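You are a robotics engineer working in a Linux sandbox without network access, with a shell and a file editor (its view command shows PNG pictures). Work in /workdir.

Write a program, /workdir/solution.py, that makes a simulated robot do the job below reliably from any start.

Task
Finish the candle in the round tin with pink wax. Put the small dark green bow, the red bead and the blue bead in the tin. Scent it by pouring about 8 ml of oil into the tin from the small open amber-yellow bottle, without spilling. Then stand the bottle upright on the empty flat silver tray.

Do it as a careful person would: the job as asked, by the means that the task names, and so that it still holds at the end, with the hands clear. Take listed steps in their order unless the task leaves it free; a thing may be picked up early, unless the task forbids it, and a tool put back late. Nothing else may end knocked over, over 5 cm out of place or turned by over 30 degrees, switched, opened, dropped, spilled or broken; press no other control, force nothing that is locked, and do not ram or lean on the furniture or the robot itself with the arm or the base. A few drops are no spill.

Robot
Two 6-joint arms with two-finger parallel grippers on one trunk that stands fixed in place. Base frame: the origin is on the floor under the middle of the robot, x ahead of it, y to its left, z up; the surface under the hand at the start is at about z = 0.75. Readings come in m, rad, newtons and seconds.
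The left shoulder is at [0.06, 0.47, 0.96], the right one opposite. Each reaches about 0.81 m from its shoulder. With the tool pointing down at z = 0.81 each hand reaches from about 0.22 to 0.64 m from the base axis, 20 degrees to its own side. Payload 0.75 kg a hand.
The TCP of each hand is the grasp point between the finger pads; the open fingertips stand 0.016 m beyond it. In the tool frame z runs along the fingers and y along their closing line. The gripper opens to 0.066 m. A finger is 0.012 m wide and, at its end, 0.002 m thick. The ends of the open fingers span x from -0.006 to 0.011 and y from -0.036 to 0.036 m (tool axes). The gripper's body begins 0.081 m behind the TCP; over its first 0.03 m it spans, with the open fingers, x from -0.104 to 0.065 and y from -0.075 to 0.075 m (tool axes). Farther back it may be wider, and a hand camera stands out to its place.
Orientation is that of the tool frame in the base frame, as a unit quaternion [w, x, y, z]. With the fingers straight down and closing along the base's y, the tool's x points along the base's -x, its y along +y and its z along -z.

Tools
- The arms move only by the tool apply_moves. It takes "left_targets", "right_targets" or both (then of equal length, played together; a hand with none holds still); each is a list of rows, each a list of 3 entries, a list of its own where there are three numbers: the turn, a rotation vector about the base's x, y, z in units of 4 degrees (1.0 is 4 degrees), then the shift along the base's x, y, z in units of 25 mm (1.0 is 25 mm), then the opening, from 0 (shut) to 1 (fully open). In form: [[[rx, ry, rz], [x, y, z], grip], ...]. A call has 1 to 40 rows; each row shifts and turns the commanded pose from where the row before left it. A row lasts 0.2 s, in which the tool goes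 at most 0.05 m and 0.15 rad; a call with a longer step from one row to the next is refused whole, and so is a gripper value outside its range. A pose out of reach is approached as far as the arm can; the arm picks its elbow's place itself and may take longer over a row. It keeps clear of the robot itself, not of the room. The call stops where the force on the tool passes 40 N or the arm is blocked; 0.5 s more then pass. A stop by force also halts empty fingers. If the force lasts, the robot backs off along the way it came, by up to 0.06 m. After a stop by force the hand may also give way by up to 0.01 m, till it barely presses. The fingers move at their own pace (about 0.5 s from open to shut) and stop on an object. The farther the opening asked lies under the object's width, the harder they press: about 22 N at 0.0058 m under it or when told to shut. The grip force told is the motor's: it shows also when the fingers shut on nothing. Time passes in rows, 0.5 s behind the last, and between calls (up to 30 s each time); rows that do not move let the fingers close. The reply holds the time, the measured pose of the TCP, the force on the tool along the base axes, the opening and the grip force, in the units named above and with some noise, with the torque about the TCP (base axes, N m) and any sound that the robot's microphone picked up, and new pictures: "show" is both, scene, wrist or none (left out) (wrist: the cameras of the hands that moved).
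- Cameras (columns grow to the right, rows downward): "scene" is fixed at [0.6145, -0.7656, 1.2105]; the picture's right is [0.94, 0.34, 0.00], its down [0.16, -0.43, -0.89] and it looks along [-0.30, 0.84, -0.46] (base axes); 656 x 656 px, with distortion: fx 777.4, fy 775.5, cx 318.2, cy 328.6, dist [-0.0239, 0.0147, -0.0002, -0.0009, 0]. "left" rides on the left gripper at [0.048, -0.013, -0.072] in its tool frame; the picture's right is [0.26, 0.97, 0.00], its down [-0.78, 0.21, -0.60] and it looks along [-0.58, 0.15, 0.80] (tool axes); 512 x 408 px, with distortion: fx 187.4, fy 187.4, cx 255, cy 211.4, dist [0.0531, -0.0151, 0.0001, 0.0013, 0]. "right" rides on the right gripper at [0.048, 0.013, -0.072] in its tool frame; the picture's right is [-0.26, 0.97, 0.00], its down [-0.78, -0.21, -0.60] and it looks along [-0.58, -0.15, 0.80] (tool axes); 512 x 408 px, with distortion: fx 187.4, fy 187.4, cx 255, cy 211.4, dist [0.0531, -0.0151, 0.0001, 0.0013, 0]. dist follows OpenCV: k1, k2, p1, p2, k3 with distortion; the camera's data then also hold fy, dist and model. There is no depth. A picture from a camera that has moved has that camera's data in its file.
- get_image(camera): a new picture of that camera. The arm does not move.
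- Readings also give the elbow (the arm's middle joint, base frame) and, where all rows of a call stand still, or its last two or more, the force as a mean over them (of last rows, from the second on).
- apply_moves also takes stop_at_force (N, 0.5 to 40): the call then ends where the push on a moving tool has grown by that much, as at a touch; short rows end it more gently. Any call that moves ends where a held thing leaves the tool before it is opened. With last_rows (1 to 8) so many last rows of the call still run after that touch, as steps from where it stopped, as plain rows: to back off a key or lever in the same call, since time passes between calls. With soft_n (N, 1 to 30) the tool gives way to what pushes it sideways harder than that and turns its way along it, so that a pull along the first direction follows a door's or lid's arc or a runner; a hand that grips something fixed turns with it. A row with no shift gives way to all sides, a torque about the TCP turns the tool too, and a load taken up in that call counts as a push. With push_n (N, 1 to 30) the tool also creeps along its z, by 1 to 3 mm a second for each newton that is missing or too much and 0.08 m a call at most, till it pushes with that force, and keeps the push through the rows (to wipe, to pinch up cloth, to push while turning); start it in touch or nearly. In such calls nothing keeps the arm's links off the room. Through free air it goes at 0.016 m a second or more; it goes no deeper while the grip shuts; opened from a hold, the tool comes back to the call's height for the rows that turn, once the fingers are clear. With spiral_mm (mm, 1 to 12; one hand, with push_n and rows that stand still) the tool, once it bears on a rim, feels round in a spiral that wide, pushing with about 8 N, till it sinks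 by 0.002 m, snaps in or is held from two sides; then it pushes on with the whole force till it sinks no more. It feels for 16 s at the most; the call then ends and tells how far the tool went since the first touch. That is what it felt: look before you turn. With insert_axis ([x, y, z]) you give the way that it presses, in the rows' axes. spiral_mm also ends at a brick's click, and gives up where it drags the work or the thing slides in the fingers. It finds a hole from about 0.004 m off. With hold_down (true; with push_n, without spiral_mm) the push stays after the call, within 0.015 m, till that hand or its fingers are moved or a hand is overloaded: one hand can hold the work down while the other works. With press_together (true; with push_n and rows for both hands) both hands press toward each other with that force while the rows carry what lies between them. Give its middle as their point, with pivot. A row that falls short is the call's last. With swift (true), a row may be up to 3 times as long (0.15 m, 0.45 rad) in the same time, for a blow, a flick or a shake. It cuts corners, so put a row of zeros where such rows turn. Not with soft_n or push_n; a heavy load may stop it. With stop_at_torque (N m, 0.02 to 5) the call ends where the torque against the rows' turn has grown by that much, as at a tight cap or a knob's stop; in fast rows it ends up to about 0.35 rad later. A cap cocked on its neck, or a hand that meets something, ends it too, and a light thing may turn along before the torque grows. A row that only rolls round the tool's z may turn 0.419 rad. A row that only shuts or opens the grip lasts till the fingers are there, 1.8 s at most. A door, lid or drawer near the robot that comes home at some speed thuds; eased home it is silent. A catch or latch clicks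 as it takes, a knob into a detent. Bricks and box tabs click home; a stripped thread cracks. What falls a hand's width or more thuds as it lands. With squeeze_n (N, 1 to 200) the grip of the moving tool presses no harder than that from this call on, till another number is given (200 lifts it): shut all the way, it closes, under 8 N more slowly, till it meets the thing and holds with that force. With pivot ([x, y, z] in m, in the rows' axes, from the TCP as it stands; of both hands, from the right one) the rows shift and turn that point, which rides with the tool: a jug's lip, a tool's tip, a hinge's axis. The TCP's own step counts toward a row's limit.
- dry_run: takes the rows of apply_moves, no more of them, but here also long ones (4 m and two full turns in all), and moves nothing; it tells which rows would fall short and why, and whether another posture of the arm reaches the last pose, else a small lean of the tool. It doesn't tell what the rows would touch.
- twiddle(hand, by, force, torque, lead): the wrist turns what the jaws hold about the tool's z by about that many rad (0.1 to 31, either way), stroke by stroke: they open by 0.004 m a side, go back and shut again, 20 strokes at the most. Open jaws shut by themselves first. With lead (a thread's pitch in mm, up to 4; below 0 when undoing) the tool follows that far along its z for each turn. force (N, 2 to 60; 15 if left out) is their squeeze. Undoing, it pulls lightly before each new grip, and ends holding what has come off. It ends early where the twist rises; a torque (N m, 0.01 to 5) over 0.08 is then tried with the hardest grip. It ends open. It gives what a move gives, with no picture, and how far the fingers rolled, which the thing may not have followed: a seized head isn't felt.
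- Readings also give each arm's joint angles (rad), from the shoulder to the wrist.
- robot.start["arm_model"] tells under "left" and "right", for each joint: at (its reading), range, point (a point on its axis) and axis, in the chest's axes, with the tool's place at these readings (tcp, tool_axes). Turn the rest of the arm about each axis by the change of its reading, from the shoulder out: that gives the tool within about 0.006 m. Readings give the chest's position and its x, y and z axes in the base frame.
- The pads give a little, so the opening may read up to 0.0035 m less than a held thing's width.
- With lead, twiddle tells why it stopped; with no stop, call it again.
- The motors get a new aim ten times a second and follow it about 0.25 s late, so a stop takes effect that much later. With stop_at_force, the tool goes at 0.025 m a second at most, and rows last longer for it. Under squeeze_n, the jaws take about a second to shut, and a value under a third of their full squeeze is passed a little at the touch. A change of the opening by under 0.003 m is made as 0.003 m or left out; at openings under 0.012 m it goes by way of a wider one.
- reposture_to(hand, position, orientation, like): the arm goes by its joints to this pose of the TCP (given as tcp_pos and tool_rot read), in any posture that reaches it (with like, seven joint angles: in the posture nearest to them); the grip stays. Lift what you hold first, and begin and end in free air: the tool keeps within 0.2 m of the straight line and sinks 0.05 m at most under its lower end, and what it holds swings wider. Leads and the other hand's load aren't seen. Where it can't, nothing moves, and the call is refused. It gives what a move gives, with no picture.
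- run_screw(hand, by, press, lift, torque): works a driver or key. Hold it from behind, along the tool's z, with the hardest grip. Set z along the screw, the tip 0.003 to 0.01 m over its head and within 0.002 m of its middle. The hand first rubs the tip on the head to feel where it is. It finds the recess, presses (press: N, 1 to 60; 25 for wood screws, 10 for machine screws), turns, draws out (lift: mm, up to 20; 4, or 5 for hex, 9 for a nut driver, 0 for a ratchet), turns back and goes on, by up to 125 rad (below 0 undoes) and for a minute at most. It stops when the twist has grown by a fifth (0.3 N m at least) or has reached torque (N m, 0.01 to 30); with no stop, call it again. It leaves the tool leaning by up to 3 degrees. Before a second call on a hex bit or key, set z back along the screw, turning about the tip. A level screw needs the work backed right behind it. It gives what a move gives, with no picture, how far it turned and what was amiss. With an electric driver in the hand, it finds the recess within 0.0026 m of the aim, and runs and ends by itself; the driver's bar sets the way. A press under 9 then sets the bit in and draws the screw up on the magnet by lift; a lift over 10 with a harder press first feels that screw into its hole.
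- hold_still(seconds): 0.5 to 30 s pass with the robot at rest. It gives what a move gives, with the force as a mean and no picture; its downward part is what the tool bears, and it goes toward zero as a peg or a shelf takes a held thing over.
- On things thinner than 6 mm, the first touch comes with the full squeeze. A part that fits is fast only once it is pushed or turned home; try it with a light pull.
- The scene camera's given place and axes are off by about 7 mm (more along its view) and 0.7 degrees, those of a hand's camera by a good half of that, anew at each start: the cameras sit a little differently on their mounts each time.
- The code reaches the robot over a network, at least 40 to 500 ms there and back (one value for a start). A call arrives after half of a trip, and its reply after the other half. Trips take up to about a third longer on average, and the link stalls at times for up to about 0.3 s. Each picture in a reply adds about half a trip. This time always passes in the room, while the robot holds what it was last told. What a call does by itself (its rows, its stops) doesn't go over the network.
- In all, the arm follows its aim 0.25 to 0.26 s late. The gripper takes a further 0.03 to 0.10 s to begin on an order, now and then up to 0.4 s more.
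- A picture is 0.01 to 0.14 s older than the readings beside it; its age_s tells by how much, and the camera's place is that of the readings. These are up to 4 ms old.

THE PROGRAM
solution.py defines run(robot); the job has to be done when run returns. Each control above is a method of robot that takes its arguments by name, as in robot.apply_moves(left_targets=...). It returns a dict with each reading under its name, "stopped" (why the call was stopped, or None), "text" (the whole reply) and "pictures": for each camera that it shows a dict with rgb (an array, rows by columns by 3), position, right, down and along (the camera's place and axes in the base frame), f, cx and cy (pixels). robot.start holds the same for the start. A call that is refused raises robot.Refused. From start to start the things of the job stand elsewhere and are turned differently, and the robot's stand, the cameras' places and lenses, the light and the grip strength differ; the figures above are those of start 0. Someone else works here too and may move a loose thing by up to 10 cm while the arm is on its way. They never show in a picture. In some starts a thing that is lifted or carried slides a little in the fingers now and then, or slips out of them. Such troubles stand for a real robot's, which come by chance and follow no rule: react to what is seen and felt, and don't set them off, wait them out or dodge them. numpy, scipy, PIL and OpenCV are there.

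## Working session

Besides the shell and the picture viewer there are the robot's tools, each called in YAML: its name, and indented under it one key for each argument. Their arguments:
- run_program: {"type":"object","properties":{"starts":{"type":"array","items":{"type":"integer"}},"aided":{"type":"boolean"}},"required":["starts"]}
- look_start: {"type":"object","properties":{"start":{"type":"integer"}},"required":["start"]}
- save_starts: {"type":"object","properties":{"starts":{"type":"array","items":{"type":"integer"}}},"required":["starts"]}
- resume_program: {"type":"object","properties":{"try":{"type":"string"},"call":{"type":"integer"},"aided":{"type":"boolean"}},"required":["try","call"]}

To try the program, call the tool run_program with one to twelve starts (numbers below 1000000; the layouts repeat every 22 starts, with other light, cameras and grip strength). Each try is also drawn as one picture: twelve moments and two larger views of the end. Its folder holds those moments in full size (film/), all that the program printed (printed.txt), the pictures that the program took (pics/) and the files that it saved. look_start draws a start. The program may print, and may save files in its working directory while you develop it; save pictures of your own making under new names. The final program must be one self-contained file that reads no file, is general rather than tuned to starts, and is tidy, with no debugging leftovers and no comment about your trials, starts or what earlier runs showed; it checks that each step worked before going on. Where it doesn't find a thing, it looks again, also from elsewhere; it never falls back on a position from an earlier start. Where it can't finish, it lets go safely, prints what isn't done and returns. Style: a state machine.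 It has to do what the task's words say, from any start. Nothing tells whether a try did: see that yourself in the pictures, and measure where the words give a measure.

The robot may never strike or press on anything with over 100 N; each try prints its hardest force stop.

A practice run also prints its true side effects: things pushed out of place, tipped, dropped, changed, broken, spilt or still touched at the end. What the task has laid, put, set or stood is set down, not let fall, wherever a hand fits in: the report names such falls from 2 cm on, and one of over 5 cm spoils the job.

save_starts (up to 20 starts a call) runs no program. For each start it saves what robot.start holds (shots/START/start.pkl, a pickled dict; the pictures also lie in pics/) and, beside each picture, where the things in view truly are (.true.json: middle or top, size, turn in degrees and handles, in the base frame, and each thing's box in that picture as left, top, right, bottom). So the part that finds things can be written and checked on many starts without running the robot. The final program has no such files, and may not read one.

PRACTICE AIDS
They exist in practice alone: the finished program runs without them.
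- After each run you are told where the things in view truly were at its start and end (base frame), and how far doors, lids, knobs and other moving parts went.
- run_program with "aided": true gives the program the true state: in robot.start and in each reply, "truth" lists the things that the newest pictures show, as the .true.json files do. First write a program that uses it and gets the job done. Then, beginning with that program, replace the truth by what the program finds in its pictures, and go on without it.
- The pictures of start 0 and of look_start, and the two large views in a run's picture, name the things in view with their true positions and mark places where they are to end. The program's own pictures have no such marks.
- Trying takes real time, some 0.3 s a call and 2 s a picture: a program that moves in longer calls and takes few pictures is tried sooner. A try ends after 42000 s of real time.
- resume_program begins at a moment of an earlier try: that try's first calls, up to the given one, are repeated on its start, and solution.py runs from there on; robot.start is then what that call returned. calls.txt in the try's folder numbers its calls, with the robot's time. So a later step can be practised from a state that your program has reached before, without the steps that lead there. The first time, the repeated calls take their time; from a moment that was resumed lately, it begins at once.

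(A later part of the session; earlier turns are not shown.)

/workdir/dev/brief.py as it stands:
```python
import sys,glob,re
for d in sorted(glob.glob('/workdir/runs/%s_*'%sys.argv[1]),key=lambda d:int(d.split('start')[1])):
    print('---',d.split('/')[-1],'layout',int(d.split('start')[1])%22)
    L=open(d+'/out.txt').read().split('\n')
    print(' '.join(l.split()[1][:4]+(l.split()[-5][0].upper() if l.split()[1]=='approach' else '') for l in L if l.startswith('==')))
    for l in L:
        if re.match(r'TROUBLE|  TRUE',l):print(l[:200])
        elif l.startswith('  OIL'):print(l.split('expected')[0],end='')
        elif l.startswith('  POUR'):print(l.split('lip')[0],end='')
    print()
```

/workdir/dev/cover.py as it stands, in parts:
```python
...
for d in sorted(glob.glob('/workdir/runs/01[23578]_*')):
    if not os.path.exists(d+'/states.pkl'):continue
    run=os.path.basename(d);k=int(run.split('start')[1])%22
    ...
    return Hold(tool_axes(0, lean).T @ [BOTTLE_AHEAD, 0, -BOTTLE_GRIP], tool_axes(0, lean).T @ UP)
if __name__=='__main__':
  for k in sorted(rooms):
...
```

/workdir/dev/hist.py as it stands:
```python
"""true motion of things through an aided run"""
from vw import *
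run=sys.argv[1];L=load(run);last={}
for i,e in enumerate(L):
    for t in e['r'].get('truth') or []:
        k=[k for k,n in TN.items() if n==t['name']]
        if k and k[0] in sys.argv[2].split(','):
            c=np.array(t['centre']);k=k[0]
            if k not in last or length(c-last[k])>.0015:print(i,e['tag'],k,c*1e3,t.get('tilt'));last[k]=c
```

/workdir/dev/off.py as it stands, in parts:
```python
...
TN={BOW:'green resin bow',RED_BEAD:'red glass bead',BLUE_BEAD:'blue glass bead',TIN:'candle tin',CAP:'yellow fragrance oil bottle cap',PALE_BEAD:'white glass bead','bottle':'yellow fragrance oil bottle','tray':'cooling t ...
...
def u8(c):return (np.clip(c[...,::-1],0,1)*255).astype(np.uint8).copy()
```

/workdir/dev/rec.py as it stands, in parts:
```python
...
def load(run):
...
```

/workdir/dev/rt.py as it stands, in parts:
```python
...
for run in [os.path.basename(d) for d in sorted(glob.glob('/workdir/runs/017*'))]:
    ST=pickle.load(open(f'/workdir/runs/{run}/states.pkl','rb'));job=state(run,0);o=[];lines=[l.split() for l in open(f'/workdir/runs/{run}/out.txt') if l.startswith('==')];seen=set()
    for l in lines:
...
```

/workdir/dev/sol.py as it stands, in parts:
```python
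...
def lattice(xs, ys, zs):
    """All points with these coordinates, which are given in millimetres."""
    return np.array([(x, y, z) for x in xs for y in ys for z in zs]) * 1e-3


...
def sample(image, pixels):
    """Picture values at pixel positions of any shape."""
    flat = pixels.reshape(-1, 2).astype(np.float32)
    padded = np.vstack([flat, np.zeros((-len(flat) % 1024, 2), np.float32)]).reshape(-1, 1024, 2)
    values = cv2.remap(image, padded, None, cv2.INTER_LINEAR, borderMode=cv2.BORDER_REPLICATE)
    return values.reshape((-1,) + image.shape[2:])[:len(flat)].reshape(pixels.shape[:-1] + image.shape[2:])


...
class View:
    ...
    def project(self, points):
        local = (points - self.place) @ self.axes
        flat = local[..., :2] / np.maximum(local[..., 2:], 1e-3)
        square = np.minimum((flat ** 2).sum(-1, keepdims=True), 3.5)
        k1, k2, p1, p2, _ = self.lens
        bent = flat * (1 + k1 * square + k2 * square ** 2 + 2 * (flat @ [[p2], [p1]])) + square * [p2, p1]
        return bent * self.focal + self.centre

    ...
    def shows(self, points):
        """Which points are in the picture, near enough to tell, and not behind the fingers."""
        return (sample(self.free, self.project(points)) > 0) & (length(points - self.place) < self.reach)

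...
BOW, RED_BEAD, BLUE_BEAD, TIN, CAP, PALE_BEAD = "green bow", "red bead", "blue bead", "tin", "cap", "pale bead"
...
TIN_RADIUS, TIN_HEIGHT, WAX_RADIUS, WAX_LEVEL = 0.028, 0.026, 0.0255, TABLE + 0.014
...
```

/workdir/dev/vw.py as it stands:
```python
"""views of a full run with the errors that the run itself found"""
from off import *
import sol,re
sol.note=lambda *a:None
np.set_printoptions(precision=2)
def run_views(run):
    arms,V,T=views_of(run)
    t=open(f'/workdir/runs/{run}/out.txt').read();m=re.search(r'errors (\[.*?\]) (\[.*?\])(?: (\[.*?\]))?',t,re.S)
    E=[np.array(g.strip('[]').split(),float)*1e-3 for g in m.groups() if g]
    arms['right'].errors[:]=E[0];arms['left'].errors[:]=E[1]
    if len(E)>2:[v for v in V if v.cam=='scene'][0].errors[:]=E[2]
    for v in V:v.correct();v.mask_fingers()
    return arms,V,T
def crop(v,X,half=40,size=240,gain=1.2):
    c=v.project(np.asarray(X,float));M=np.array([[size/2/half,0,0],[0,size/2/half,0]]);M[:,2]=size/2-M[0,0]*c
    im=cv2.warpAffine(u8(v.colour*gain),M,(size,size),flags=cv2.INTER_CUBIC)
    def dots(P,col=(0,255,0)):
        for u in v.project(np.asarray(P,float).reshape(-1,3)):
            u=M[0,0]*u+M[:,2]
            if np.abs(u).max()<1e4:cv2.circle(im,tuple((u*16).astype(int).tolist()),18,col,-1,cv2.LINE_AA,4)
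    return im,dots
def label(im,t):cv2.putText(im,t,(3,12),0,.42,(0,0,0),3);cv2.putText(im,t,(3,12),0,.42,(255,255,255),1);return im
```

run_program:
  starts: [48,54,60,61,65,49,52,57]
  aided: true

```text
start 48: the program ran to its end; ended at 315 s after 197 calls; force stops 0; side effects: none; picture: runs/019_start48/film.png
truly, at the start (base frame, m): green resin bow middle [0.447, -0.082, 0.752], turned 16.0 degrees; candle tin middle [0.546, -0.047, 0.763], turned 22.0 degrees; red glass bead middle [0.305, -0.153, 0.757], turned -64.0 degrees; blue glass bead middle [0.455, -0.299, 0.757], turned -159.0 degrees; yellow fragrance oil bottle middle [0.568, 0.037, 0.783], turned 78.0 degrees; cooling tray middle [0.298, 0.219, 0.756], turned 6.0 degrees; yellow fragrance oil bottle cap middle [0.36, -0.04, 0.757], turned -90.0 degrees; white glass bead middle [0.48, -0.26, 0.757], turned -90.0 degrees; hot plate dial middle [0.625, 0.029, 0.778], turned to 0.0 degrees (shut 0.0, open 243.0); steel stirring spoon middle [0.678, 0.061, 0.858], turned 28.0 degrees; steel melting pot middle [0.669, 0.079, 0.85], turned -97.0 degrees; hot plate middle [0.71, 0.066, 0.785], turned -91.0 degrees
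truly, at the end (base frame, m): green resin bow middle [0.558, -0.039, 0.76], turned 44.0 degrees; candle tin middle [0.549, -0.047, 0.763], turned 30.0 degrees; red glass bead middle [0.538, -0.05, 0.761], turned -20.0 degrees; blue glass bead middle [0.556, -0.055, 0.761], turned -144.0 degrees; yellow fragrance oil bottle middle [0.299, 0.177, 0.787], turned 128.0 degrees; cooling tray middle [0.298, 0.219, 0.756], turned 6.0 degrees; white glass bead middle [0.48, -0.26, 0.757], turned -90.0 degrees; steel tweezers middle [0.668, -0.358, 0.754], turned 1.0 degrees; tweezers leaf middle [0.655, -0.35, 0.755], turned to -0.0 degrees (shut 6.0, open 0.0)
truly, parts that move: hot plate dial turns from 0 (shut) to 243 (open) degrees: 0 at the start, 0 to 0 on the way, 0 at the end; tweezers leaf turns from 6 (shut) to 0 (open) degrees: -0 at the start, -0 to -0 on the way, -0 at the end; blue socket button slides from 0 (shut) to 3 (open) mm: -0 at the start, -0 to -0 on the way, -0 at the end; yellow socket button slides from 0 (shut) to 3 (open) mm: -0 at the start, -0 to -0 on the way, -0 at the end; green socket button slides from 0 (shut) to 3 (open) mm: -0 at the start, -0 to -0 on the way, -0 at the end; red socket button slides from 0 (shut) to 3 (open) mm: -0 at the start, -0 to -0 on the way, -0 at the end; pink table drawer slides from 0 (shut) to 210 (open) mm: 0 at the start, 0 to 0 on the way, 0 at the end
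7.9 ml of 8 ml of oil are poured

start 54: the program ran to its end; ended at 375 s after 236 calls; force stops 0; side effects: none; picture: runs/019_start54/film.png
truly, at the start (base frame, m): green resin bow middle [0.502, -0.058, 0.752], turned -20.0 degrees; candle tin middle [0.395, -0.064, 0.763], turned 143.0 degrees; red glass bead middle [0.263, -0.097, 0.757], turned -137.0 degrees; blue glass bead middle [0.554, -0.204, 0.757], turned 3.0 degrees; yellow fragrance oil bottle middle [0.451, 0.098, 0.783], turned -108.0 degrees; cooling tray middle [0.425, 0.275, 0.756], turned -82.0 degrees; yellow fragrance oil bottle cap middle [0.31, 0.01, 0.757], turned -90.0 degrees; white glass bead middle [0.43, -0.21, 0.757], turned -90.0 degrees; hot plate dial middle [0.575, 0.079, 0.778], turned to 0.0 degrees (shut 0.0, open 243.0); steel stirring spoon middle [0.628, 0.111, 0.858], turned 28.0 degrees; steel melting pot middle [0.619, 0.129, 0.85], turned -97.0 degrees; tweezers leaf middle [0.605, -0.3, 0.755], turned to -0.0 degrees (shut 6.0, open 0.0); steel tweezers middle [0.618, -0.308, 0.754], turned 1.0 degrees; hot plate middle [0.66, 0.116, 0.785], turned -91.0 degrees; blue socket button middle [0.626, 0.342, 0.781], slid to -0.0 (shut 0.0, open 0.003); hot plate plug middle [0.662, 0.32, 0.791], turned -95.0 degrees
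truly, at the end (base frame, m): candle tin middle [0.393, -0.051, 0.763], turned 175.0 degrees; red glass bead middle [0.402, -0.05, 0.761], turned -86.0 degrees; blue glass bead middle [0.386, -0.041, 0.761], turned -71.0 degrees; yellow fragrance oil bottle middle [0.404, 0.275, 0.787], turned -68.0 degrees; cooling tray middle [0.425, 0.275, 0.756], turned -82.0 degrees; white glass bead middle [0.43, -0.21, 0.757], turned -90.0 degrees; glue gun plug middle [0.563, 0.582, 0.757], turned -70.0 degrees; yellow socket button middle [0.631, 0.399, 0.781], slid to -0.0 (shut 0.0, open 0.003); green socket button middle [0.635, 0.454, 0.781], slid to -0.0 (shut 0.0, open 0.003); glue gun cord middle [0.626, 0.473, 0.763]; blue socket button middle [0.626, 0.342, 0.781], slid to -0.0 (shut 0.0, open 0.003); red socket button middle [0.64, 0.511, 0.781], slid to -0.0 (shut 0.0, open 0.003); steel tweezers middle [0.618, -0.308, 0.754], turned 1.0 degrees; orange socket button middle [0.644, 0.567, 0.781], slid to -0.0 (shut 0.0, open 0.003); tweezers leaf middle [0.605, -0.3, 0.755], turned to -0.0 degrees (shut 6.0, open 0.0); power strip middle [0.654, 0.458, 0.765], turned -95.0 degrees
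truly, parts that move: hot plate dial turns from 0 (shut) to 243 (open) degrees: 0 at the start, 0 to 0 on the way, 0 at the end; tweezers leaf turns from 6 (shut) to 0 (open) degrees: -0 at the start, -0 to -0 on the way, -0 at the end; blue socket button slides from 0 (shut) to 3 (open) mm: -0 at the start, -0 to -0 on the way, -0 at the end; yellow socket button slides from 0 (shut) to 3 (open) mm: -0 at the start, -0 to -0 on the way, -0 at the end; green socket button slides from 0 (shut) to 3 (open) mm: -0 at the start, -0 to -0 on the way, -0 at the end; red socket button slides from 0 (shut) to 3 (open) mm: -0 at the start, -0 to -0 on the way, -0 at the end; orange socket button slides from 0 (shut) to 3 (open) mm: -0 at the start, -0 to -0 on the way, -0 at the end
nip: the green bow is not in the hand
7.5 ml of 8 ml of oil are poured

start 60: the program ran to its end; ended at 289 s after 184 calls; force stops 0; side effects: none; picture: runs/019_start60/film.png
truly, at the start (base frame, m): green resin bow middle [0.366, -0.166, 0.752], turned -166.0 degrees; candle tin middle [0.422, -0.105, 0.763], turned 35.0 degrees; red glass bead middle [0.442, -0.215, 0.757], turned 138.0 degrees; blue glass bead middle [0.581, -0.082, 0.757], turned 137.0 degrees; yellow fragrance oil bottle middle [0.372, 0.0, 0.783], turned -4.0 degrees; cooling tray middle [0.415, 0.17, 0.756], turned -17.0 degrees; white glass bead middle [0.43, -0.26, 0.757], turned -90.0 degrees; yellow fragrance oil bottle cap middle [0.31, -0.04, 0.757], turned -90.0 degrees; steel stirring spoon middle [0.628, 0.061, 0.858], turned 28.0 degrees; hot plate dial middle [0.575, 0.029, 0.778], turned to 0.0 degrees (shut 0.0, open 243.0); steel melting pot middle [0.619, 0.079,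 0.85], turned -97.0 degrees; tweezers leaf middle [0.605, -0.349, 0.755], turned to -0.0 degrees (shut 6.0, open 0.0); hot plate middle [0.66, 0.066, 0.785], turned -91.0 degrees; steel tweezers middle [0.618, -0.358, 0.754], turned 1.0 degrees; blue socket button middle [0.626, 0.292, 0.781], slid to -0.0 (shut 0.0, open 0.003); hot plate plug middle [0.662, 0.27, 0.791], turned -95.0 degrees
truly, at the end (base frame, m): candle tin middle [0.422, -0.107, 0.763], turned 35.0 degrees; red glass bead middle [0.408, -0.112, 0.761], turned 73.0 degrees; blue glass bead middle [0.425, -0.122, 0.761], turned -159.0 degrees; yellow fragrance oil bottle middle [0.419, 0.171, 0.787], turned 80.0 degrees; cooling tray middle [0.415, 0.17, 0.756], turned -17.0 degrees; white glass bead middle [0.43, -0.26, 0.757], turned -90.0 degrees; glue gun plug middle [0.563, 0.533, 0.757], turned -70.0 degrees; green socket button middle [0.635, 0.404, 0.781], slid to -0.0 (shut 0.0, open 0.003); red socket button middle [0.64, 0.461, 0.781], slid to -0.0 (shut 0.0, open 0.003); glue gun cord middle [0.626, 0.423, 0.763]; yellow socket button middle [0.631, 0.349, 0.781], slid to -0.0 (shut 0.0, open 0.003); orange socket button middle [0.644, 0.517, 0.781], slid to -0.0 (shut 0.0, open 0.003); blue socket button middle [0.626, 0.292, 0.781], slid to -0.0 (shut 0.0, open 0.003); power strip middle [0.654, 0.408, 0.765], turned -95.0 degrees; kitchen scale tare button middle [0.489, 0.775, 0.769], slid to -0.0 (shut 0.0, open 0.002)
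truly, parts that move: hot plate dial turns from 0 (shut) to 243 (open) degrees: 0 at the start, 0 to 0 on the way, 0 at the end; tweezers leaf turns from 6 (shut) to 0 (open) degrees: -0 at the start, -0 to -0 on the way, -0 at the end; blue socket button slides from 0 (shut) to 3 (open) mm: -0 at the start, -0 to -0 on the way, -0 at the end; yellow socket button slides from 0 (shut) to 3 (open) mm: -0 at the start, -0 to -0 on the way, -0 at the end; green socket button slides from 0 (shut) to 3 (open) mm: -0 at the start, -0 to -0 on the way, -0 at the end; orange socket button slides from 0 (shut) to 3 (open) mm: -0 at the start, -0 to -0 on the way, -0 at the end; red socket button slides from 0 (shut) to 3 (open) mm: -0 at the start, -0 to -0 on the way, -0 at the end; kitchen scale tare button slides from 0 (shut) to 2 (open) mm: -0 at the start, -0 to -0 on the way, -0 at the end
7.5 ml of 8 ml of oil are poured

start 61: the program ran to its end; ended at 931 s after 417 calls; force stops 0; side effects: none; picture: runs/019_start61/film.png
truly, at the start (base frame, m): green resin bow middle [0.384, -0.289, 0.752], turned 176.0 degrees; candle tin middle [0.587, -0.189, 0.763], turned -11.0 degrees; red glass bead middle [0.317, -0.228, 0.757], turned -132.0 degrees; blue glass bead middle [0.574, -0.286, 0.757], turned -35.0 degrees; yellow fragrance oil bottle middle [0.568, -0.06, 0.783], turned 11.0 degrees; cooling tray middle [0.474, 0.094, 0.756], turned 88.0 degrees; yellow fragrance oil bottle cap middle [0.36, -0.09, 0.757], turned -90.0 degrees; white glass bead middle [0.48, -0.31, 0.757], turned -90.0 degrees; tweezers leaf middle [0.655, -0.4, 0.755], turned to -0.0 degrees (shut 6.0, open 0.0); steel tweezers middle [0.668, -0.408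, 0.754], turned 1.0 degrees; hot plate dial middle [0.625, -0.021, 0.778], turned to 0.0 degrees (shut 0.0, open 243.0); steel stirring spoon middle [0.678, 0.011, 0.858], turned 28.0 degrees; steel melting pot middle [0.669, 0.029, 0.85], turned -97.0 degrees; curled wax shaving middle [0.709, -0.424, 0.751], turned -42.0 degrees; curled wax shaving middle [0.724, -0.373, 0.751], turned 78.0 degrees; curled wax shaving middle [0.728, -0.385, 0.751], turned 53.0 degrees
truly, at the end (base frame, m): candle tin middle [0.587, -0.189, 0.763], turned -11.0 degrees; red glass bead middle [0.317, -0.228, 0.757], turned -132.0 degrees; blue glass bead middle [0.574, -0.286, 0.757], turned -35.0 degrees; yellow fragrance oil bottle middle [0.568, -0.06, 0.783], turned 11.0 degrees; cooling tray middle [0.474, 0.094, 0.756], turned 88.0 degrees; white glass bead middle [0.48, -0.31, 0.757], turned -90.0 degrees; steel tweezers middle [0.668, -0.408, 0.754], turned 1.0 degrees; tweezers leaf middle [0.655, -0.4, 0.755], turned to -0.0 degrees (shut 6.0, open 0.0); yellow fragrance oil bottle cap middle [0.36, -0.09, 0.757], turned -90.0 degrees
truly, parts that move: tweezers leaf turns from 6 (shut) to 0 (open) degrees: -0 at the start, -0 to -0 on the way, -0 at the end; hot plate dial turns from 0 (shut) to 243 (open) degrees: 0 at the start, 0 to 0 on the way, 0 at the end; blue socket button slides from 0 (shut) to 3 (open) mm: -0 at the start, -0 to -0 on the way, -0 at the end; yellow socket button slides from 0 (shut) to 3 (open) mm: -0 at the start, -0 to -0 on the way, -0 at the end; green socket button slides from 0 (shut) to 3 (open) mm: -0 at the start, -0 to -0 on the way, -0 at the end; red socket button slides from 0 (shut) to 3 (open) mm: -0 at the start,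 -0 to -0 on the way, -0 at the end
drop: the green bow is not seen in the tin
approach: the green bow is out of reach
approach: the green bow is out of reach
approach: the green bow is out of reach
approach: the green bow is out of reach
approach: the green bow is out of reach
approach: the green bow is out of reach
survey: the green bow is not seen
approach: the green bow is out of reach
nip: the green bow is not seen
not done: the green bow is not in the tin
not done: the red bead is not in the tin
not done: the blue bead is not in the tin
not done: 0.0 ml of 8 ml of oil are poured
not done: the bottle does not stand on the tray

start 65: the program ran to its end; ended at 260 s after 176 calls; force stops 0; side effects: none; picture: runs/019_start65/film.png
truly, at the start (base frame, m): green resin bow middle [0.34, -0.2, 0.752], turned 115.0 degrees; candle tin middle [0.496, -0.1, 0.763], turned -43.0 degrees; red glass bead middle [0.419, -0.003, 0.757], turned 165.0 degrees; blue glass bead middle [0.571, -0.247, 0.757], turned -138.0 degrees; yellow fragrance oil bottle middle [0.552, -0.021, 0.783], turned 36.0 degrees; cooling tray middle [0.327, 0.209, 0.756], turned 15.0 degrees; yellow fragrance oil bottle cap middle [0.36, -0.04, 0.757], turned -90.0 degrees; white glass bead middle [0.48, -0.26, 0.757], turned -90.0 degrees; hot plate dial middle [0.625, 0.029, 0.778], turned to 0.0 degrees (shut 0.0, open 243.0); steel stirring spoon middle [0.678, 0.061, 0.858], turned 28.0 degrees; steel melting pot middle [0.669, 0.079, 0.85], turned -97.0 degrees; hot plate middle [0.71, 0.066, 0.785], turned -91.0 degrees; tweezers leaf middle [0.655, -0.35, 0.755], turned to -0.0 degrees (shut 6.0, open 0.0); blue socket button middle [0.676, 0.292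, 0.781], slid to -0.0 (shut 0.0, open 0.003); steel tweezers middle [0.668, -0.358, 0.754], turned 1.0 degrees; hot plate plug middle [0.712, 0.27, 0.791], turned -95.0 degrees
truly, at the end (base frame, m): green resin bow middle [0.498, -0.089, 0.758], turned 86.0 degrees; candle tin middle [0.495, -0.099, 0.763], turned -44.0 degrees; red glass bead middle [0.503, -0.109, 0.761], turned -160.0 degrees; blue glass bead middle [0.484, -0.091, 0.761], turned -167.0 degrees; yellow fragrance oil bottle middle [0.341, 0.145, 0.787], turned 117.0 degrees; cooling tray middle [0.327, 0.209, 0.756], turned 15.0 degrees; white glass bead middle [0.48, -0.26, 0.757], turned -90.0 degrees; steel tweezers middle [0.668, -0.358, 0.754], turned 1.0 degrees; tweezers leaf middle [0.655, -0.35, 0.755], turned to -0.0 degrees (shut 6.0, open 0.0)
truly, parts that move: hot plate dial turns from 0 (shut) to 243 (open) degrees: 0 at the start, 0 to 0 on the way, 0 at the end; tweezers leaf turns from 6 (shut) to 0 (open) degrees: -0 at the start, -0 to -0 on the way, -0 at the end; blue socket button slides from 0 (shut) to 3 (open) mm: -0 at the start, -0 to -0 on the way, -0 at the end; yellow socket button slides from 0 (shut) to 3 (open) mm: -0 at the start, -0 to -0 on the way, -0 at the end; green socket button slides from 0 (shut) to 3 (open) mm: -0 at the start, -0 to -0 on the way, -0 at the end
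7.5 ml of 8 ml of oil are poured

start 49: the program ran to its end; ended at 301 s after 182 calls; force stops 0; side effects: none; picture: runs/019_start49/film.png
truly, at the start (base frame, m): green resin bow middle [0.361, -0.268, 0.752], turned 87.0 degrees; candle tin middle [0.556, -0.106, 0.763], turned -174.0 degrees; red glass bead middle [0.356, -0.132, 0.757], turned 132.0 degrees; blue glass bead middle [0.493, -0.222, 0.757], turned 57.0 degrees; yellow fragrance oil bottle middle [0.572, -0.011, 0.783], turned 4.0 degrees; cooling tray middle [0.349, 0.225, 0.756], turned -46.0 degrees; yellow fragrance oil bottle cap middle [0.36, -0.09, 0.757], turned -90.0 degrees; white glass bead middle [0.48, -0.31, 0.757], turned -90.0 degrees; tweezers leaf middle [0.655, -0.399, 0.755], turned to -0.0 degrees (shut 6.0, open 0.0); steel tweezers middle [0.668, -0.408, 0.754], turned 1.0 degrees; hot plate dial middle [0.625, -0.021, 0.778], turned to 0.0 degrees (shut 0.0, open 243.0)
truly, at the end (base frame, m): green resin bow middle [0.568, -0.107, 0.756], turned 30.0 degrees; candle tin middle [0.557, -0.106, 0.763], turned -176.0 degrees; red glass bead middle [0.546, -0.103, 0.761], turned -130.0 degrees; blue glass bead middle [0.558, -0.095, 0.761], turned 179.0 degrees; yellow fragrance oil bottle middle [0.3, 0.183, 0.787], turned 21.0 degrees; cooling tray middle [0.349, 0.225, 0.756], turned -46.0 degrees; white glass bead middle [0.48, -0.31, 0.757], turned -90.0 degrees; yellow fragrance oil bottle cap middle [0.36, -0.09, 0.757], turned -90.0 degrees; steel tweezers middle [0.668, -0.408, 0.754], turned 1.0 degrees; tweezers leaf middle [0.655, -0.399, 0.755], turned to -0.0 degrees (shut 6.0, open 0.0)
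truly, parts that move: tweezers leaf turns from 6 (shut) to 0 (open) degrees: -0 at the start, -0 to -0 on the way, -0 at the end; hot plate dial turns from 0 (shut) to 243 (open) degrees: 0 at the start, 0 to 0 on the way, 0 at the end; blue socket button slides from 0 (shut) to 3 (open) mm: -0 at the start, -0 to -0 on the way, -0 at the end; yellow socket button slides from 0 (shut) to 3 (open) mm: -0 at the start, -0 to -0 on the way, -0 at the end; green socket button slides from 0 (shut) to 3 (open) mm: -0 at the start, -0 to -0 on the way, -0 at the end; red socket button slides from 0 (shut) to 3 (open) mm: -0 at the start, -0 to -0 on the way, -0 at the end; kitchen scale tare button slides from 0 (shut) to 2 (open) mm: -0 at the start, -0 to -0 on the way, -0 at the end
7.9 ml of 8 ml of oil are poured

start 52: the program ran to its end; ended at 262 s after 173 calls; force stops 0; side effects: none; picture: runs/019_start52/film.png
truly, at the start (base frame, m): green resin bow middle [0.416, -0.36, 0.752], turned -37.0 degrees; candle tin middle [0.57, -0.192, 0.763], turned 94.0 degrees; red glass bead middle [0.301, -0.215, 0.757], turned -70.0 degrees; blue glass bead middle [0.64, -0.288, 0.757], turned 55.0 degrees; yellow fragrance oil bottle middle [0.547, -0.096, 0.783], turned -110.0 degrees; cooling tray middle [0.485, 0.159, 0.756], turned -165.0 degrees; yellow fragrance oil bottle cap middle [0.36, -0.09, 0.757], turned -90.0 degrees; white glass bead middle [0.48, -0.31, 0.757], turned -90.0 degrees; hot plate dial middle [0.625, -0.021, 0.778], turned to 0.0 degrees (shut 0.0, open 243.0); steel stirring spoon middle [0.678, 0.011, 0.858], turned 28.0 degrees; tweezers leaf middle [0.655, -0.399, 0.755], turned to -0.0 degrees (shut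 6.0, open 0.0); steel tweezers middle [0.668, -0.408, 0.754], turned 1.0 degrees
truly, at the end (base frame, m): candle tin middle [0.57, -0.192, 0.763], turned 95.0 degrees; red glass bead middle [0.558, -0.193, 0.761], turned -113.0 degrees; blue glass bead middle [0.571, -0.182, 0.761], turned 28.0 degrees; yellow fragrance oil bottle middle [0.48, 0.089, 0.787], turned -78.0 degrees; cooling tray middle [0.485, 0.159, 0.756], turned -165.0 degrees; white glass bead middle [0.48, -0.31, 0.757], turned -90.0 degrees; glue gun plug middle [0.613, 0.483, 0.757], turned -70.0 degrees; kitchen scale tare button middle [0.539, 0.725, 0.769], slid to -0.0 (shut 0.0, open 0.002); steel tweezers middle [0.668, -0.408, 0.754], turned 1.0 degrees; tweezers leaf middle [0.655, -0.399, 0.755], turned to -0.0 degrees (shut 6.0, open 0.0)
truly, parts that move: hot plate dial turns from 0 (shut) to 243 (open) degrees: 0 at the start, 0 to 0 on the way, 0 at the end; tweezers leaf turns from 6 (shut) to 0 (open) degrees: -0 at the start, -0 to -0 on the way, -0 at the end; blue socket button slides from 0 (shut) to 3 (open) mm: -0 at the start, -0 to -0 on the way, -0 at the end; yellow socket button slides from 0 (shut) to 3 (open) mm: -0 at the start, -0 to -0 on the way, -0 at the end; green socket button slides from 0 (shut) to 3 (open) mm: -0 at the start, -0 to -0 on the way, -0 at the end; red socket button slides from 0 (shut) to 3 (open) mm: -0 at the start, -0 to -0 on the way, -0 at the end; kitchen scale tare button slides from 0 (shut) to 2 (open) mm: -0 at the start, -0 to -0 on the way, -0 at the end; pink table drawer slides from 0 (shut) to 210 (open) mm: 0 at the start, 0 to 0 on the way, 0 at the end
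7.5 ml of 8 ml of oil are poured

start 57: the program ran to its end; ended at 274 s after 178 calls; force stops 0; side effects: none; picture: runs/019_start57/film.png
truly, at the start (base frame, m): green resin bow middle [0.467, -0.367, 0.752], turned 7.0 degrees; candle tin middle [0.494, -0.128, 0.763], turned 163.0 degrees; red glass bead middle [0.488, -0.235, 0.757], turned 54.0 degrees; blue glass bead middle [0.446, -0.243, 0.757], turned 137.0 degrees; yellow fragrance oil bottle middle [0.557, 0.005, 0.783], turned -161.0 degrees; cooling tray middle [0.339, 0.263, 0.756], turned -165.0 degrees; white glass bead middle [0.48, -0.31, 0.757], turned -90.0 degrees; yellow fragrance oil bottle cap middle [0.36, -0.09, 0.757], turned -90.0 degrees; tweezers leaf middle [0.655, -0.399, 0.755], turned to -0.0 degrees (shut 6.0, open 0.0); steel tweezers middle [0.668, -0.408, 0.754], turned 1.0 degrees; hot plate dial middle [0.625, -0.021, 0.778], turned to 0.0 degrees (shut 0.0, open 243.0); steel stirring spoon middle [0.678, 0.011, 0.858], turned 28.0 degrees
truly, at the end (base frame, m): candle tin middle [0.493, -0.125, 0.763], turned 155.0 degrees; red glass bead middle [0.483, -0.121, 0.761], turned 61.0 degrees; blue glass bead middle [0.494, -0.138, 0.761], turned -131.0 degrees; yellow fragrance oil bottle middle [0.328, 0.196, 0.787], turned -131.0 degrees; cooling tray middle [0.339, 0.263, 0.756], turned -165.0 degrees; white glass bead middle [0.48, -0.31, 0.757], turned -90.0 degrees; glue gun plug middle [0.613, 0.483, 0.757], turned -70.0 degrees; steel tweezers middle [0.668, -0.408, 0.754], turned 1.0 degrees; tweezers leaf middle [0.655, -0.399, 0.755], turned to -0.0 degrees (shut 6.0, open 0.0)
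truly, parts that move: tweezers leaf turns from 6 (shut) to 0 (open) degrees: -0 at the start, -0 to -0 on the way, -0 at the end; hot plate dial turns from 0 (shut) to 243 (open) degrees: 0 at the start, 0 to 0 on the way, 0 at the end; blue socket button slides from 0 (shut) to 3 (open) mm: -0 at the start, -0 to -0 on the way, -0 at the end; yellow socket button slides from 0 (shut) to 3 (open) mm: -0 at the start, -0 to -0 on the way, -0 at the end; green socket button slides from 0 (shut) to 3 (open) mm: -0 at the start, -0 to -0 on the way, -0 at the end; red socket button slides from 0 (shut) to 3 (open) mm: -0 at the start, -0 to -0 on the way, -0 at the end; kitchen scale tare button slides from 0 (shut) to 2 (open) mm: -0 at the start, -0 to -0 on the way, -0 at the end; pink table drawer slides from 0 (shut) to 210 (open) mm: 0 at the start, 0 to 0 on the way, 0 at the end
7.6 ml of 8 ml of oil are poured
```

```bash
cd /workdir; python3 dev/brief.py 019 | cut -c1-260; sed -n 28,75p runs/019_start61/out.txt | cut -c1-170; cd dev; python3 hist.py 019_start61 "green bow,tin" | head -30; for s in 54 48 57; do python3 hist.py 019_start$s tin; done
```

```text
--- 019_start48 layout 4
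surv choo apprR nip deli drop choo apprR nip deli drop choo apprR nip deli drop choo apprR gras deli pour pour pour pour pour stan insp choo park
  OIL 11.15 0.88   POUR [88.26 88.03  0.  ] from 11.15 keep 7.15   TRUE tilt 86 lip onward -9.5 aside 4.7 over rim 40.6
  OIL 8.4 0.95   POUR [92.28 92.14  0.03] from 8.4 keep 3.41   TRUE tilt 91 lip onward -6.9 aside -0.3 over rim 40.2
  OIL 3.96 0.89   POUR [93.36 93.01  0.83] from 3.96 keep 3.19   TRUE tilt 92 lip onward -6.7 aside 3.9 over rim 32.7
  OIL 4.0 0.86   POUR [93.83 93.43  1.3 ] from 4.0 keep 3.19   TRUE tilt 93 lip onward -7.4 aside 3.6 over rim 37.5
  OIL 3.22 0.85 
--- 019_start49 layout 5
surv choo apprR nip deli drop choo apprR nip deli drop choo apprR nip deli drop choo apprR gras deli pour pour pour pour stan insp choo park
  OIL 11.33 0.87   POUR [88.09 88.18  0.  ] from 11.33 keep 7.33   TRUE tilt 88 lip onward -6.6 aside 6.3 over rim 33.6
  OIL 7.37 0.92   POUR [93.04 92.72  0.94] from 7.37 keep 3.53   TRUE tilt 91 lip onward -7.0 aside 5.6 over rim 30.9
  OIL 4.43 0.92   POUR [94.23 94.03  1.94] from 4.43 keep 3.38   TRUE tilt 92 lip onward -7.2 aside 12.3 over rim 41.1
  OIL 3.39 0.85 
--- 019_start52 layout 8
surv choo apprR nip deli drop choo apprR nip deli drop choo apprR nip deli drop choo apprR gras deli pour pour pour stan insp choo park
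  OIL 11.26 0.92   POUR [88.16 88.15  0.  ] from 11.26 keep 7.26   TRUE tilt 87 lip onward -6.2 aside 3.1 over rim 40.6
  OIL 7.4 0.87   POUR [92.75 92.87  0.57] from 7.4 keep 3.47   TRUE tilt 92 lip onward -5.8 aside 3.3 over rim 31.8
  OIL 3.73 0.81 
--- 019_start54 layout 10
surv choo apprR nip reco surv choo apprR nip deli drop choo apprR nip deli drop choo apprR nip deli drop choo apprL gras deli pour pour pour pour stan insp choo park
TROUBLE the green bow is not in the hand
  OIL 11.45 0.92   POUR [87.97 87.67  0.  ] from 11.45 keep 7.45   TRUE tilt 87 lip onward -2.5 aside 13.6 over rim 46.9
  OIL 7.84 0.84   POUR [92.88 92.95  0.95] from 7.84 keep 3.67   TRUE tilt 92 lip onward -6.9 aside -1.9 over rim 42.8
  OIL 4.17 0.76   POUR [94.26 94.2   2.1 ] from 4.17 keep 3.49   TRUE tilt 92 lip onward -9.9 aside -3.5 over rim 32.0
  OIL 3.98 0.72 
--- 019_start57 layout 13
surv choo apprR nip deli drop choo apprR nip deli drop choo apprR nip deli drop choo apprR gras deli pour pour pour pour stan insp choo park
  OIL 11.28 0.84   POUR [88.14 88.14  0.  ] from 11.28 keep 7.28   TRUE tilt 87 lip onward -10.2 aside 4.9 over rim 38.6
  OIL 9.77 0.98   POUR [93.15 93.09  1.15] from 9.77 keep 3.6   TRUE tilt 92 lip onward -5.2 aside 4.1 over rim 36.7
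  OIL 4.13 0.95   POUR [94.22 94.16  1.86] from 4.13 keep 3.32   TRUE tilt 93 lip onward -6.5 aside 2.2 over rim 35.1
  OIL 3.77 0.62   OIL 3.65 0.9 
--- 019_start60 layout 16
surv choo apprR nip deli drop choo apprR nip deli drop choo apprR nip deli drop choo apprL gras deli pour pour pour pour stan insp choo park
  OIL 11.41 0.86   POUR [88.02 87.82  0.  ] from 11.41 keep 7.41   TRUE tilt 87 lip onward -8.9 aside 0.7 over rim 44.8
  OIL 7.51 0.83   POUR [90.07 89.82 -1.93] from 7.51 keep 3.61   TRUE tilt 90 lip onward -6.1 aside 1.4 over rim 42.6
  OIL 6.11 0.73   POUR [91.31 91.12 -0.78] from 6.11 keep 3.54   TRUE tilt 91 lip onward -8.4 aside -4.0 over rim 43.8
  OIL 3.88 0.68 
--- 019_start61 layout 17
surv choo apprR nip deli drop reco surv choo apprR reco surv choo apprR reco surv choo apprR reco surv choo apprR reco surv choo apprR reco surv choo apprR reco surv reco surv choo apprR reco surv choo apprR nip give
TROUBLE the green bow is not seen in the tin
TROUBLE the green bow is out of reach
TROUBLE the green bow is out of reach
TROUBLE the green bow is out of reach
TROUBLE the green bow is out of reach
TROUBLE the green bow is out of reach
TROUBLE the green bow is out of reach
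TROUBLE the green bow is not seen
TROUBLE the green bow is out of reach
TROUBLE the green bow is not seen

--- 019_start65 layout 21
surv choo apprR nip deli drop choo apprR nip deli drop choo apprR nip deli drop choo apprR gras deli pour pour pour stan insp choo park
  OIL 11.3 0.94   POUR [88.12 88.01  0.  ] from 11.3 keep 7.3   TRUE tilt 88 lip onward -8.1 aside 1.5 over rim 51.7
  OIL 6.61 0.79   POUR [91.43 91.31 -0.75] from 6.61 keep 3.47   TRUE tilt 91 lip onward -4.7 aside -2.8 over rim 49.7
  OIL 3.8 0.77 
  see green bow left [ 387.15 -287.16] moved False 2.24
  see red bead left [ 320.04 -225.21] moved False 2.09
  see blue bead left [ 577.84 -283.73] moved False 1.59
== choose None right call 36 cpu 11
  see bottle scene [570.29 -57.04] moved [-1.29 -0.19] 0.82
  see tin scene [ 590.28 -186.55] moved [ 2.36 -1.17] 0.89
  see tray scene [474.  96.] moved [-4.  0.] 0.6
  see green bow scene [ 387.   -287.08] moved [-0.15  0.08] 2.27
  see red bead scene [ 320.18 -225.39] moved [ 0.14 -0.17] 1.99
  see blue bead scene [ 577.18 -283.38] moved [-0.66  0.35] 1.82
  worth right [0.96 0.42]
  worth left [-inf -inf]
== approach green bow right call 37 cpu 11
  travel 28 [-5.18 -3.72 -3.84] [ 0.5   0.33  1.98 -0.01  0.84  0.51] top 1.006
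  see green bow right [ 386.65 -287.78] moved [-0.5  -0.63] 2.28
== nip green bow right call 39 cpu 12
  reach [ 0.01 -0.43 -0.94]
  see green bow right [ 386.99 -287.93] moved [ 0.34 -0.14] 2.16
  reach [-1.5   0.14  1.1 ]
  see green bow right [ 386.94 -288.2 ] moved [-0.05 -0.27] 2.19
  reach [-0.42 -0.6  -0.77]
  down [ 0.17 -0.29  1.56]
  closed 0.0119
== deliver green bow right call 52 cpu 12
  see bottle scene [570.26 -57.02] moved [-1.32 -0.17] 0.81
  see tin scene [ 590.28 -186.52] moved [ 2.37 -1.14] 0.9
  see tray scene [474.  96.] moved [-4.  0.] 0.6
  see red bead scene [ 320.17 -225.29] moved [ 0.13 -0.08] 1.98
  see blue bead scene [ 577.18 -283.38] moved [-0.66  0.35] 1.85
== drop green bow right call 53 cpu 12
  travel 29 [-3.87 -0.22 -8.92] [ 0.54  0.89  1.06 -0.22  0.91  0.65] top 0.816
  see tin right [ 588.78 -186.15] moved [ 0.87 -0.77] 0.71
  reach [ 0.59 -0.74  0.8 ]
  reach [-0.44  0.46  1.56]
  wax green bow 1741 5
TROUBLE the green bow is not seen in the tin
== recover green bow right call 63 cpu 12
== survey green bow right call 66 cpu 12
  travel 44 [-2.01 -0.23  8.01] [ 0.08 -0.4   2.14  0.    1.36  0.08] top 1.0
  travel 30 [  0.77  -1.09 -11.31] [-0.49  0.45  1.33  0.    1.37 -1.02] top 1.004
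  travel 13 [ 1.51 -0.34 -1.55] [-0.69  0.56  1.12  0.    1.47 -1.21] top 0.955
  travel 20 [-3.69 -0.21 -3.48] [-0.69  0.55  1.13 -0.01  1.48 -0.16] top 0.955
  travel 14 [-2.45  0.9  -1.4 ] [-0.74  0.46  1.37  0.14  0.81 -0.28] top 0.955
  travel 22 [ 0.33 -1.42  3.2 ] [-1.    0.32  1.49  0.01  1.32 -1.01] top 0.955
  travel 22 [ 1.43  2.03 -3.56] [-1.19  0.62  1.1   0.08  0.91 -0.17] top 0.958
  travel 28 [1.01 0.76 3.35] [-0.86  0.17  1.91 -0.89  0.63  1.33] top 0.955
  travel 17 [-4.71 -5.67 -4.59] [-0.96  0.6   1.06 -0.04  1.51  1.17] top 0.958
  travel 44 [-3.1   0.11  5.2 ] [-0.09 -0.4   2.16  0.    1.35 -0.09] top 1.0
0  green bow [ 384. -289.  752.] 0
0  tin [ 587. -189.  763.] 0
51 nip:green bow green bow [ 384. -291.  753.] 0
52 nip:green bow green bow [ 385. -291.  798.] 0
54 drop:green bow green bow [ 592. -189.  784.] 19
56 drop:green bow green bow [ 597. -190.  790.] 20
57 drop:green bow green bow [ 597. -190.  794.] 19
58 drop:green bow green bow [ 596. -188.  777.] 20
59 drop:green bow green bow [ 596. -189.  774.] 20
60 drop:green bow green bow [ 598. -187.  756.] 0
0  tin [395. -64. 763.] 0
191 pour:bottle tin [391. -53. 764.] 2
192 pour:bottle tin [393. -51. 763.] 0
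0  tin [546. -47. 763.] 0
120 drop:blue bead tin [547. -49. 763.] 0
147 pour:bottle tin [550. -47. 763.] 0
0  tin [ 494. -128.  763.] 0
139 pour:bottle tin [ 493. -125.  763.] 0
```

```bash
cd /workdir; grep -n -A22 "== pour" runs/019_start54/out.txt | cut -c1-170 | head -60; cd dev; cat tr.py; python3 hist.py 019_start54 bottle | tail -42 | head -30
```

```text
196:== pour bottle left call 180 cpu 26
197-  hold [4.68 0.03 1.52] [ 0.45 -0.24] 0.67 0.0336
198-  OIL 11.45 0.92 expected
199-  travel 17 [ 0.94 -0.27  4.15] [-1.21  0.94  1.14  1.14  1.02 -1.84] top 0.832
200-  hold [ 4.18 -0.43  0.9 ] [ 0.69 -0.06] 0.69 0.0336
201-  see tin left [401.22 -57.95] moved [6.46 7.07] 0.45
202-  see tin left [400.52 -58.35] moved [-0.7 -0.4] 0.61
203-  reach [-0.81 -0.57 -0.95]
204-  half [ 0.67 -0.18  2.04] miss [2.43 2.13]
205-  POUR [87.97 87.67  0.  ] from 11.45 keep 7.45 lip [ 2.69  1.24 72.45]
206-  TRUE tilt 87 lip onward -2.5 aside 13.6 over rim 46.9
207-  back [ 2.51 -1.77  8.4 ]
208:== pour bottle left call 194 cpu 28
209-  hold [5.18 0.97 1.06] [ 1.85 -0.21] 0.68 0.0334
210-  OIL 7.84 0.84 expected
211-  NOT SEEN tin left [397.51 -46.57] moved [-3.71 11.38] 0.39
212-  see tin scene [391.12 -52.25] moved [-10.1   5.7] 0.84
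213-  travel 4 [1.91 0.14 1.74] [-1.21  0.9   1.23  1.2   1.   -1.92] top 0.843
214-  hold [4.48 0.82 0.71] [ 1.38 -0.43] 0.67 0.0334
215-  see tin left [397.49 -46.12] moved [6.38 6.14] 0.61
216-  see tin left [397.39 -46.06] moved [-0.11  0.06] 0.61
217-  reach [-2.   -0.89  0.19]
218-  half [-2.65  0.95 -0.57] miss [-0.61  2.98]
219-  POUR [92.88 92.95  0.95] from 7.84 keep 3.67 lip [ 0.84  2.41 68.35]
220-  TRUE tilt 92 lip onward -6.9 aside -1.9 over rim 42.8
221-  back [0.04 0.38 4.78]
222:== pour bottle left call 209 cpu 30
223-  hold [ 2.87 -0.03  1.12] [ 2.31 -0.69] 0.63 0.0325
224-  OIL 4.17 0.76 expected
225-  see tin left [397.06 -45.83] moved [-0.44  0.29] 0.54
226-  reach [0.63 1.3  0.03]
227-  half [-3.29  4.75 -7.56] miss [-1.06  6.48]
228-  POUR [94.26 94.2   2.1 ] from 4.17 keep 3.49 lip [-0.54  6.9  57.01]
229-  TRUE tilt 92 lip onward -9.9 aside -3.5 over rim 32.0
230-  back [-2.11  4.62 -7.76]
231:== pour bottle left call 221 cpu 31
232-  hold [ 2.83 -0.21  0.76] [ 2.78 -0.51] 0.62 0.0325
233-  OIL 3.98 0.72 expected
234-== stand bottle left call 224 cpu 32
235-  travel 32 [-1.55 -1.93  2.1 ] [-0.89  0.72  1.6   0.76  1.57 -2.49] top 0.837
236-  hold [ 3.38 -0.26  1.42] [0.69 0.21] 0.66 0.0324
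237-  NOT SEEN tray left [418. 288.] moved [-4.  8.] 0.45
238-  reach [ 1.08 -0.1   1.07]
239-  down [2.48 0.2  4.28]
240-== inspect bottle left call 232 cpu 33
241-  travel 43 [ 3.64 -0.5  10.4 ] [-0.06 -0.37  2.13 -0.01  1.37 -0.06] top 1.0
242-  see tray left [422. 280.] moved [0. 0.] 0.62
243-  final [401.28 273.99 754.  ] 0.5996827335532653
244-== choose bottle left call 236 cpu 33
245-== park bottle left call 236 cpu 33
from vw import *
run=sys.argv[1];arms,V,T=run_views(run);L=load(run);a=arms[sys.argv[2]];np.set_printoptions(precision=1)
for i in range(int(sys.argv[3]),int(sys.argv[4])):
    e=L[i];r=e['r']
    if 'left_joint angles' not in r:continue
    a.read(r);p,R=a.pose;t={t['name']:t for t in r.get('truth') or []}.get(TN['bottle'],{});n=len(e['kw'].get(a.side+'_targets',[]))
    print(i,e['tag'][:5],n,'t%.1f'%r['t'],p*1e3,np.degrees(a.posture),np.array(t.get('centre',[0]))*1e3,t.get('tilt'),(np.array(t['centre'])-p)@R*1e3 if t else '',r[a.side+'_gripper_width'])
0  bottle [451.  98. 783.] 0
178 grasp:bottle bottle [450. 100. 825.] 1
184 pour:bottle bottle [418. -42. 831.] 1
188 pour:bottle bottle [422. -34. 820.] 0
189 pour:bottle bottle [423. -35. 826.] 0
190 pour:bottle bottle [426. -32. 833.] 72
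191 pour:bottle bottle [427. -33. 835.] 87
194 pour:bottle bottle [427. -36. 836.] 1
197 pour:bottle bottle [427. -37. 838.] 1
200 pour:bottle bottle [415. -29. 828.] 2
204 pour:bottle bottle [418. -26. 827.] 2
205 pour:bottle bottle [418. -20. 831.] 75
206 pour:bottle bottle [420. -20. 834.] 92
209 pour:bottle bottle [418. -25. 831.] 2
213 pour:bottle bottle [418. -25. 833.] 2
214 pour:bottle bottle [420. -27. 836.] 3
215 pour:bottle bottle [421. -26. 829.] 3
216 pour:bottle bottle [419. -25. 827.] 3
217 pour:bottle bottle [419. -17. 823.] 79
218 pour:bottle bottle [420. -17. 825.] 92
221 pour:bottle bottle [417. -21. 819.] 2
225 stand:bottle bottle [400. 271. 831.] 4
228 stand:bottle bottle [402. 272. 793.] 4
229 stand:bottle bottle [403. 273. 788.] 3
231 stand:bottle bottle [404. 275. 787.] 0
```

```bash
cd /workdir; grep -E "see green|NOT SEEN green|wax" runs/019_start61/out.txt | cut -c1-120; grep -h "wax green" runs/01[579]*/out.txt | awk '{printf "%s ",$5}'; ls runs/019_start61/pics | head -40 | tr '\n' ' '; cat dev/rec.py
```

```text
  see green bow left [ 387.15 -287.16] moved False 2.24
  see green bow scene [ 387.   -287.08] moved [-0.15  0.08] 2.27
  see green bow right [ 386.65 -287.78] moved [-0.5  -0.63] 2.28
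  see green bow right [ 386.99 -287.93] moved [ 0.34 -0.14] 2.16
  see green bow right [ 386.94 -288.2 ] moved [-0.05 -0.27] 2.19
  wax green bow 1741 5
  see green bow left [577.19  26.97] moved False 1.2
  NOT SEEN green bow scene False moved False 0.0
  see green bow left [618.07  98.5 ] moved False 1.22
  NOT SEEN green bow scene False moved False 0.0
  see green bow left [580.3   30.36] moved False 1.27
  NOT SEEN green bow scene False moved False 0.0
  see green bow left [618.05  45.72] moved False 1.31
  NOT SEEN green bow scene False moved False 0.0
  see green bow left [621.48 -19.37] moved False 1.34
  see green bow scene [610.93 -24.88] moved [-10.55  -5.51] 1.44
  see green bow left [573.69  29.06] moved False 1.27
  NOT SEEN green bow scene False moved False 0.0
  NOT SEEN green bow left False moved False 0.0
  wax green bow 1741 1
  see green bow left [579.93  28.81] moved False 1.31
  NOT SEEN green bow scene False moved False 0.0
  see green bow left [ 579.84 -281.98] moved False 1.24
  NOT SEEN green bow scene False moved False 0.0
  see green bow right [ 581.28 -284.39] moved [ 1.44 -2.42] 1.32
  NOT SEEN green bow right False moved False 0.0
  NOT SEEN green bow scene False moved False 0.0
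74 61 63 0 85 63 52 106 9 12 58 39 7 87 78 20 108 46 16 82 88 70 72 38 27 74 36 33 136 108 96 87 81 90 89 84 85 62 86 52 100 88 93 40 45 46 88 83 53 87 83 84 138 134 143 78 51 46 48 47 42 93 84 107 22 8 0 5 1 90 85 79 000_left.json 000_left.png 000_right.json 000_right.png 000_scene.json 000_scene.png 004_left.json 004_left.png 006_left.json 006_left.png 009_left.json 009_left.png 011_left.json 011_left.png 014_left.json 014_left.png 016_left.json 016_left.png 019_left.json 019_left.png 022_left.json 022_left.png 026_right.json 026_right.png 029_right.json 029_right.png 031_right.json 031_right.png 034_right.json 034_right.png 036_right.json 036_right.png 039_right.json 039_right.png 042_right.json 042_right.png 044_right.json 044_right.png 047_scene.json 047_scene.png """dev only: records calls and replies"""
import pickle,cv2,numpy as np,time
class Rec:
    def __init__(s,robot):
        s._r=robot;s.start=robot.start;s.Refused=robot.Refused;s.log=[];s._f=open('log.pkl','wb');s._add('start',{},robot.start);s.tag='';s.last=robot.start
    def _add(s,name,kw,r):
        d=dict(r);d['pictures']={k:{**p,'rgb':cv2.imencode('.png',p['rgb'],[cv2.IMWRITE_PNG_COMPRESSION,1])[1]} for k,p in r.get('pictures',{}).items()}
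        pickle.dump(dict(name=name,kw=kw,r=d,tag=getattr(s,'tag','') if name!='start' else ''),s._f);s._f.flush();s.n=s.__dict__.get('n',-1)+1
    def __getattr__(s,name):
        f=getattr(s._r,name)
        def g(*a,**kw):
            r=f(*a,**kw);s._add(name,kw,r);s.last=r;return r
        return g
def load(run):
    o=[];f=open(f'/workdir/runs/{run}/log.pkl','rb')
    while True:
        try:e=pickle.load(f)
        except Exception:break
        for p in e['r']['pictures'].values():p['rgb']=cv2.imdecode(p['rgb'],1)
        o.append(e)
    return o
```

```bash
cd /workdir/dev; cat > waxset.py <<'E'
"""rectified wax pictures at the end of each drop (and the one before the release)"""
from vw import *
def waxes(run):
    f=f'/workdir/dev/cache/wax_{run}.pkl'
    if os.path.exists(f):return pickle.load(open(f,'rb'))
    arms,V,T=run_views(run);S=pickle.load(open(f'/workdir/runs/{run}/states.pkl','rb'));out=[]
    calls=sorted(S)
    for c,c2 in zip(calls,calls[1:]):
        n,d,_,_=pickle.loads(S[c]);n2,d2,_,_=pickle.loads(S[c2])
        if n!='drop' or n2 not in('choose','recover'):continue
        vs=[v for v in V if c<v.i<=c2 and v.cam!='scene']
        if len(vs)<2:continue
        tin=d2['room'].places[TIN];P=lattice(np.arange(-32,32.1,.5),np.arange(-32,32.1,.5),[0]).reshape(129,129,3)+[*tin[:2],WAX_LEVEL]
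        tr={k:np.array(t['centre']) for t in vs[-1].truth or [] for k,nn in TN.items() if nn==t['name']}
        out.append(dict(run=run,name=d['target'],ims=[(sample(v.colour,v.project(P)),v.shows(P)) for v in vs[-2:]],tr=tr,ok=n2))
    pickle.dump(out,open(f,'wb'));return out
ALL=[os.path.basename(d) for d in sorted(glob.glob('/workdir/runs/0[12]*')) if os.path.exists(d+'/states.pkl') and os.path.basename(d)[:3] not in('018','014','016','011','010')]
if __name__=='__main__':
    ims=[]
    for run in ALL:
        try:W=waxes(run)
        except Exception as e:print(run,repr(e));continue
        for w in W:
            if w['name']==BOW:
                im=u8(w['ims'][1][0]);ims.append(label(cv2.resize(im,(160,160)),run[1:3]+'_'+run[9:]+' %s'%(round(w['tr'][BOW][2]*1e3) if BOW in w['tr'] else '-')))
    while len(ims)%7:ims.append(0*ims[0])
    cv2.imwrite('/workdir/viz/wax.png',np.vstack([np.hstack(ims[i:i+7]) for i in range(0,len(ims),7)]))
E
python3 waxset.py
```

```text
(no output)
```

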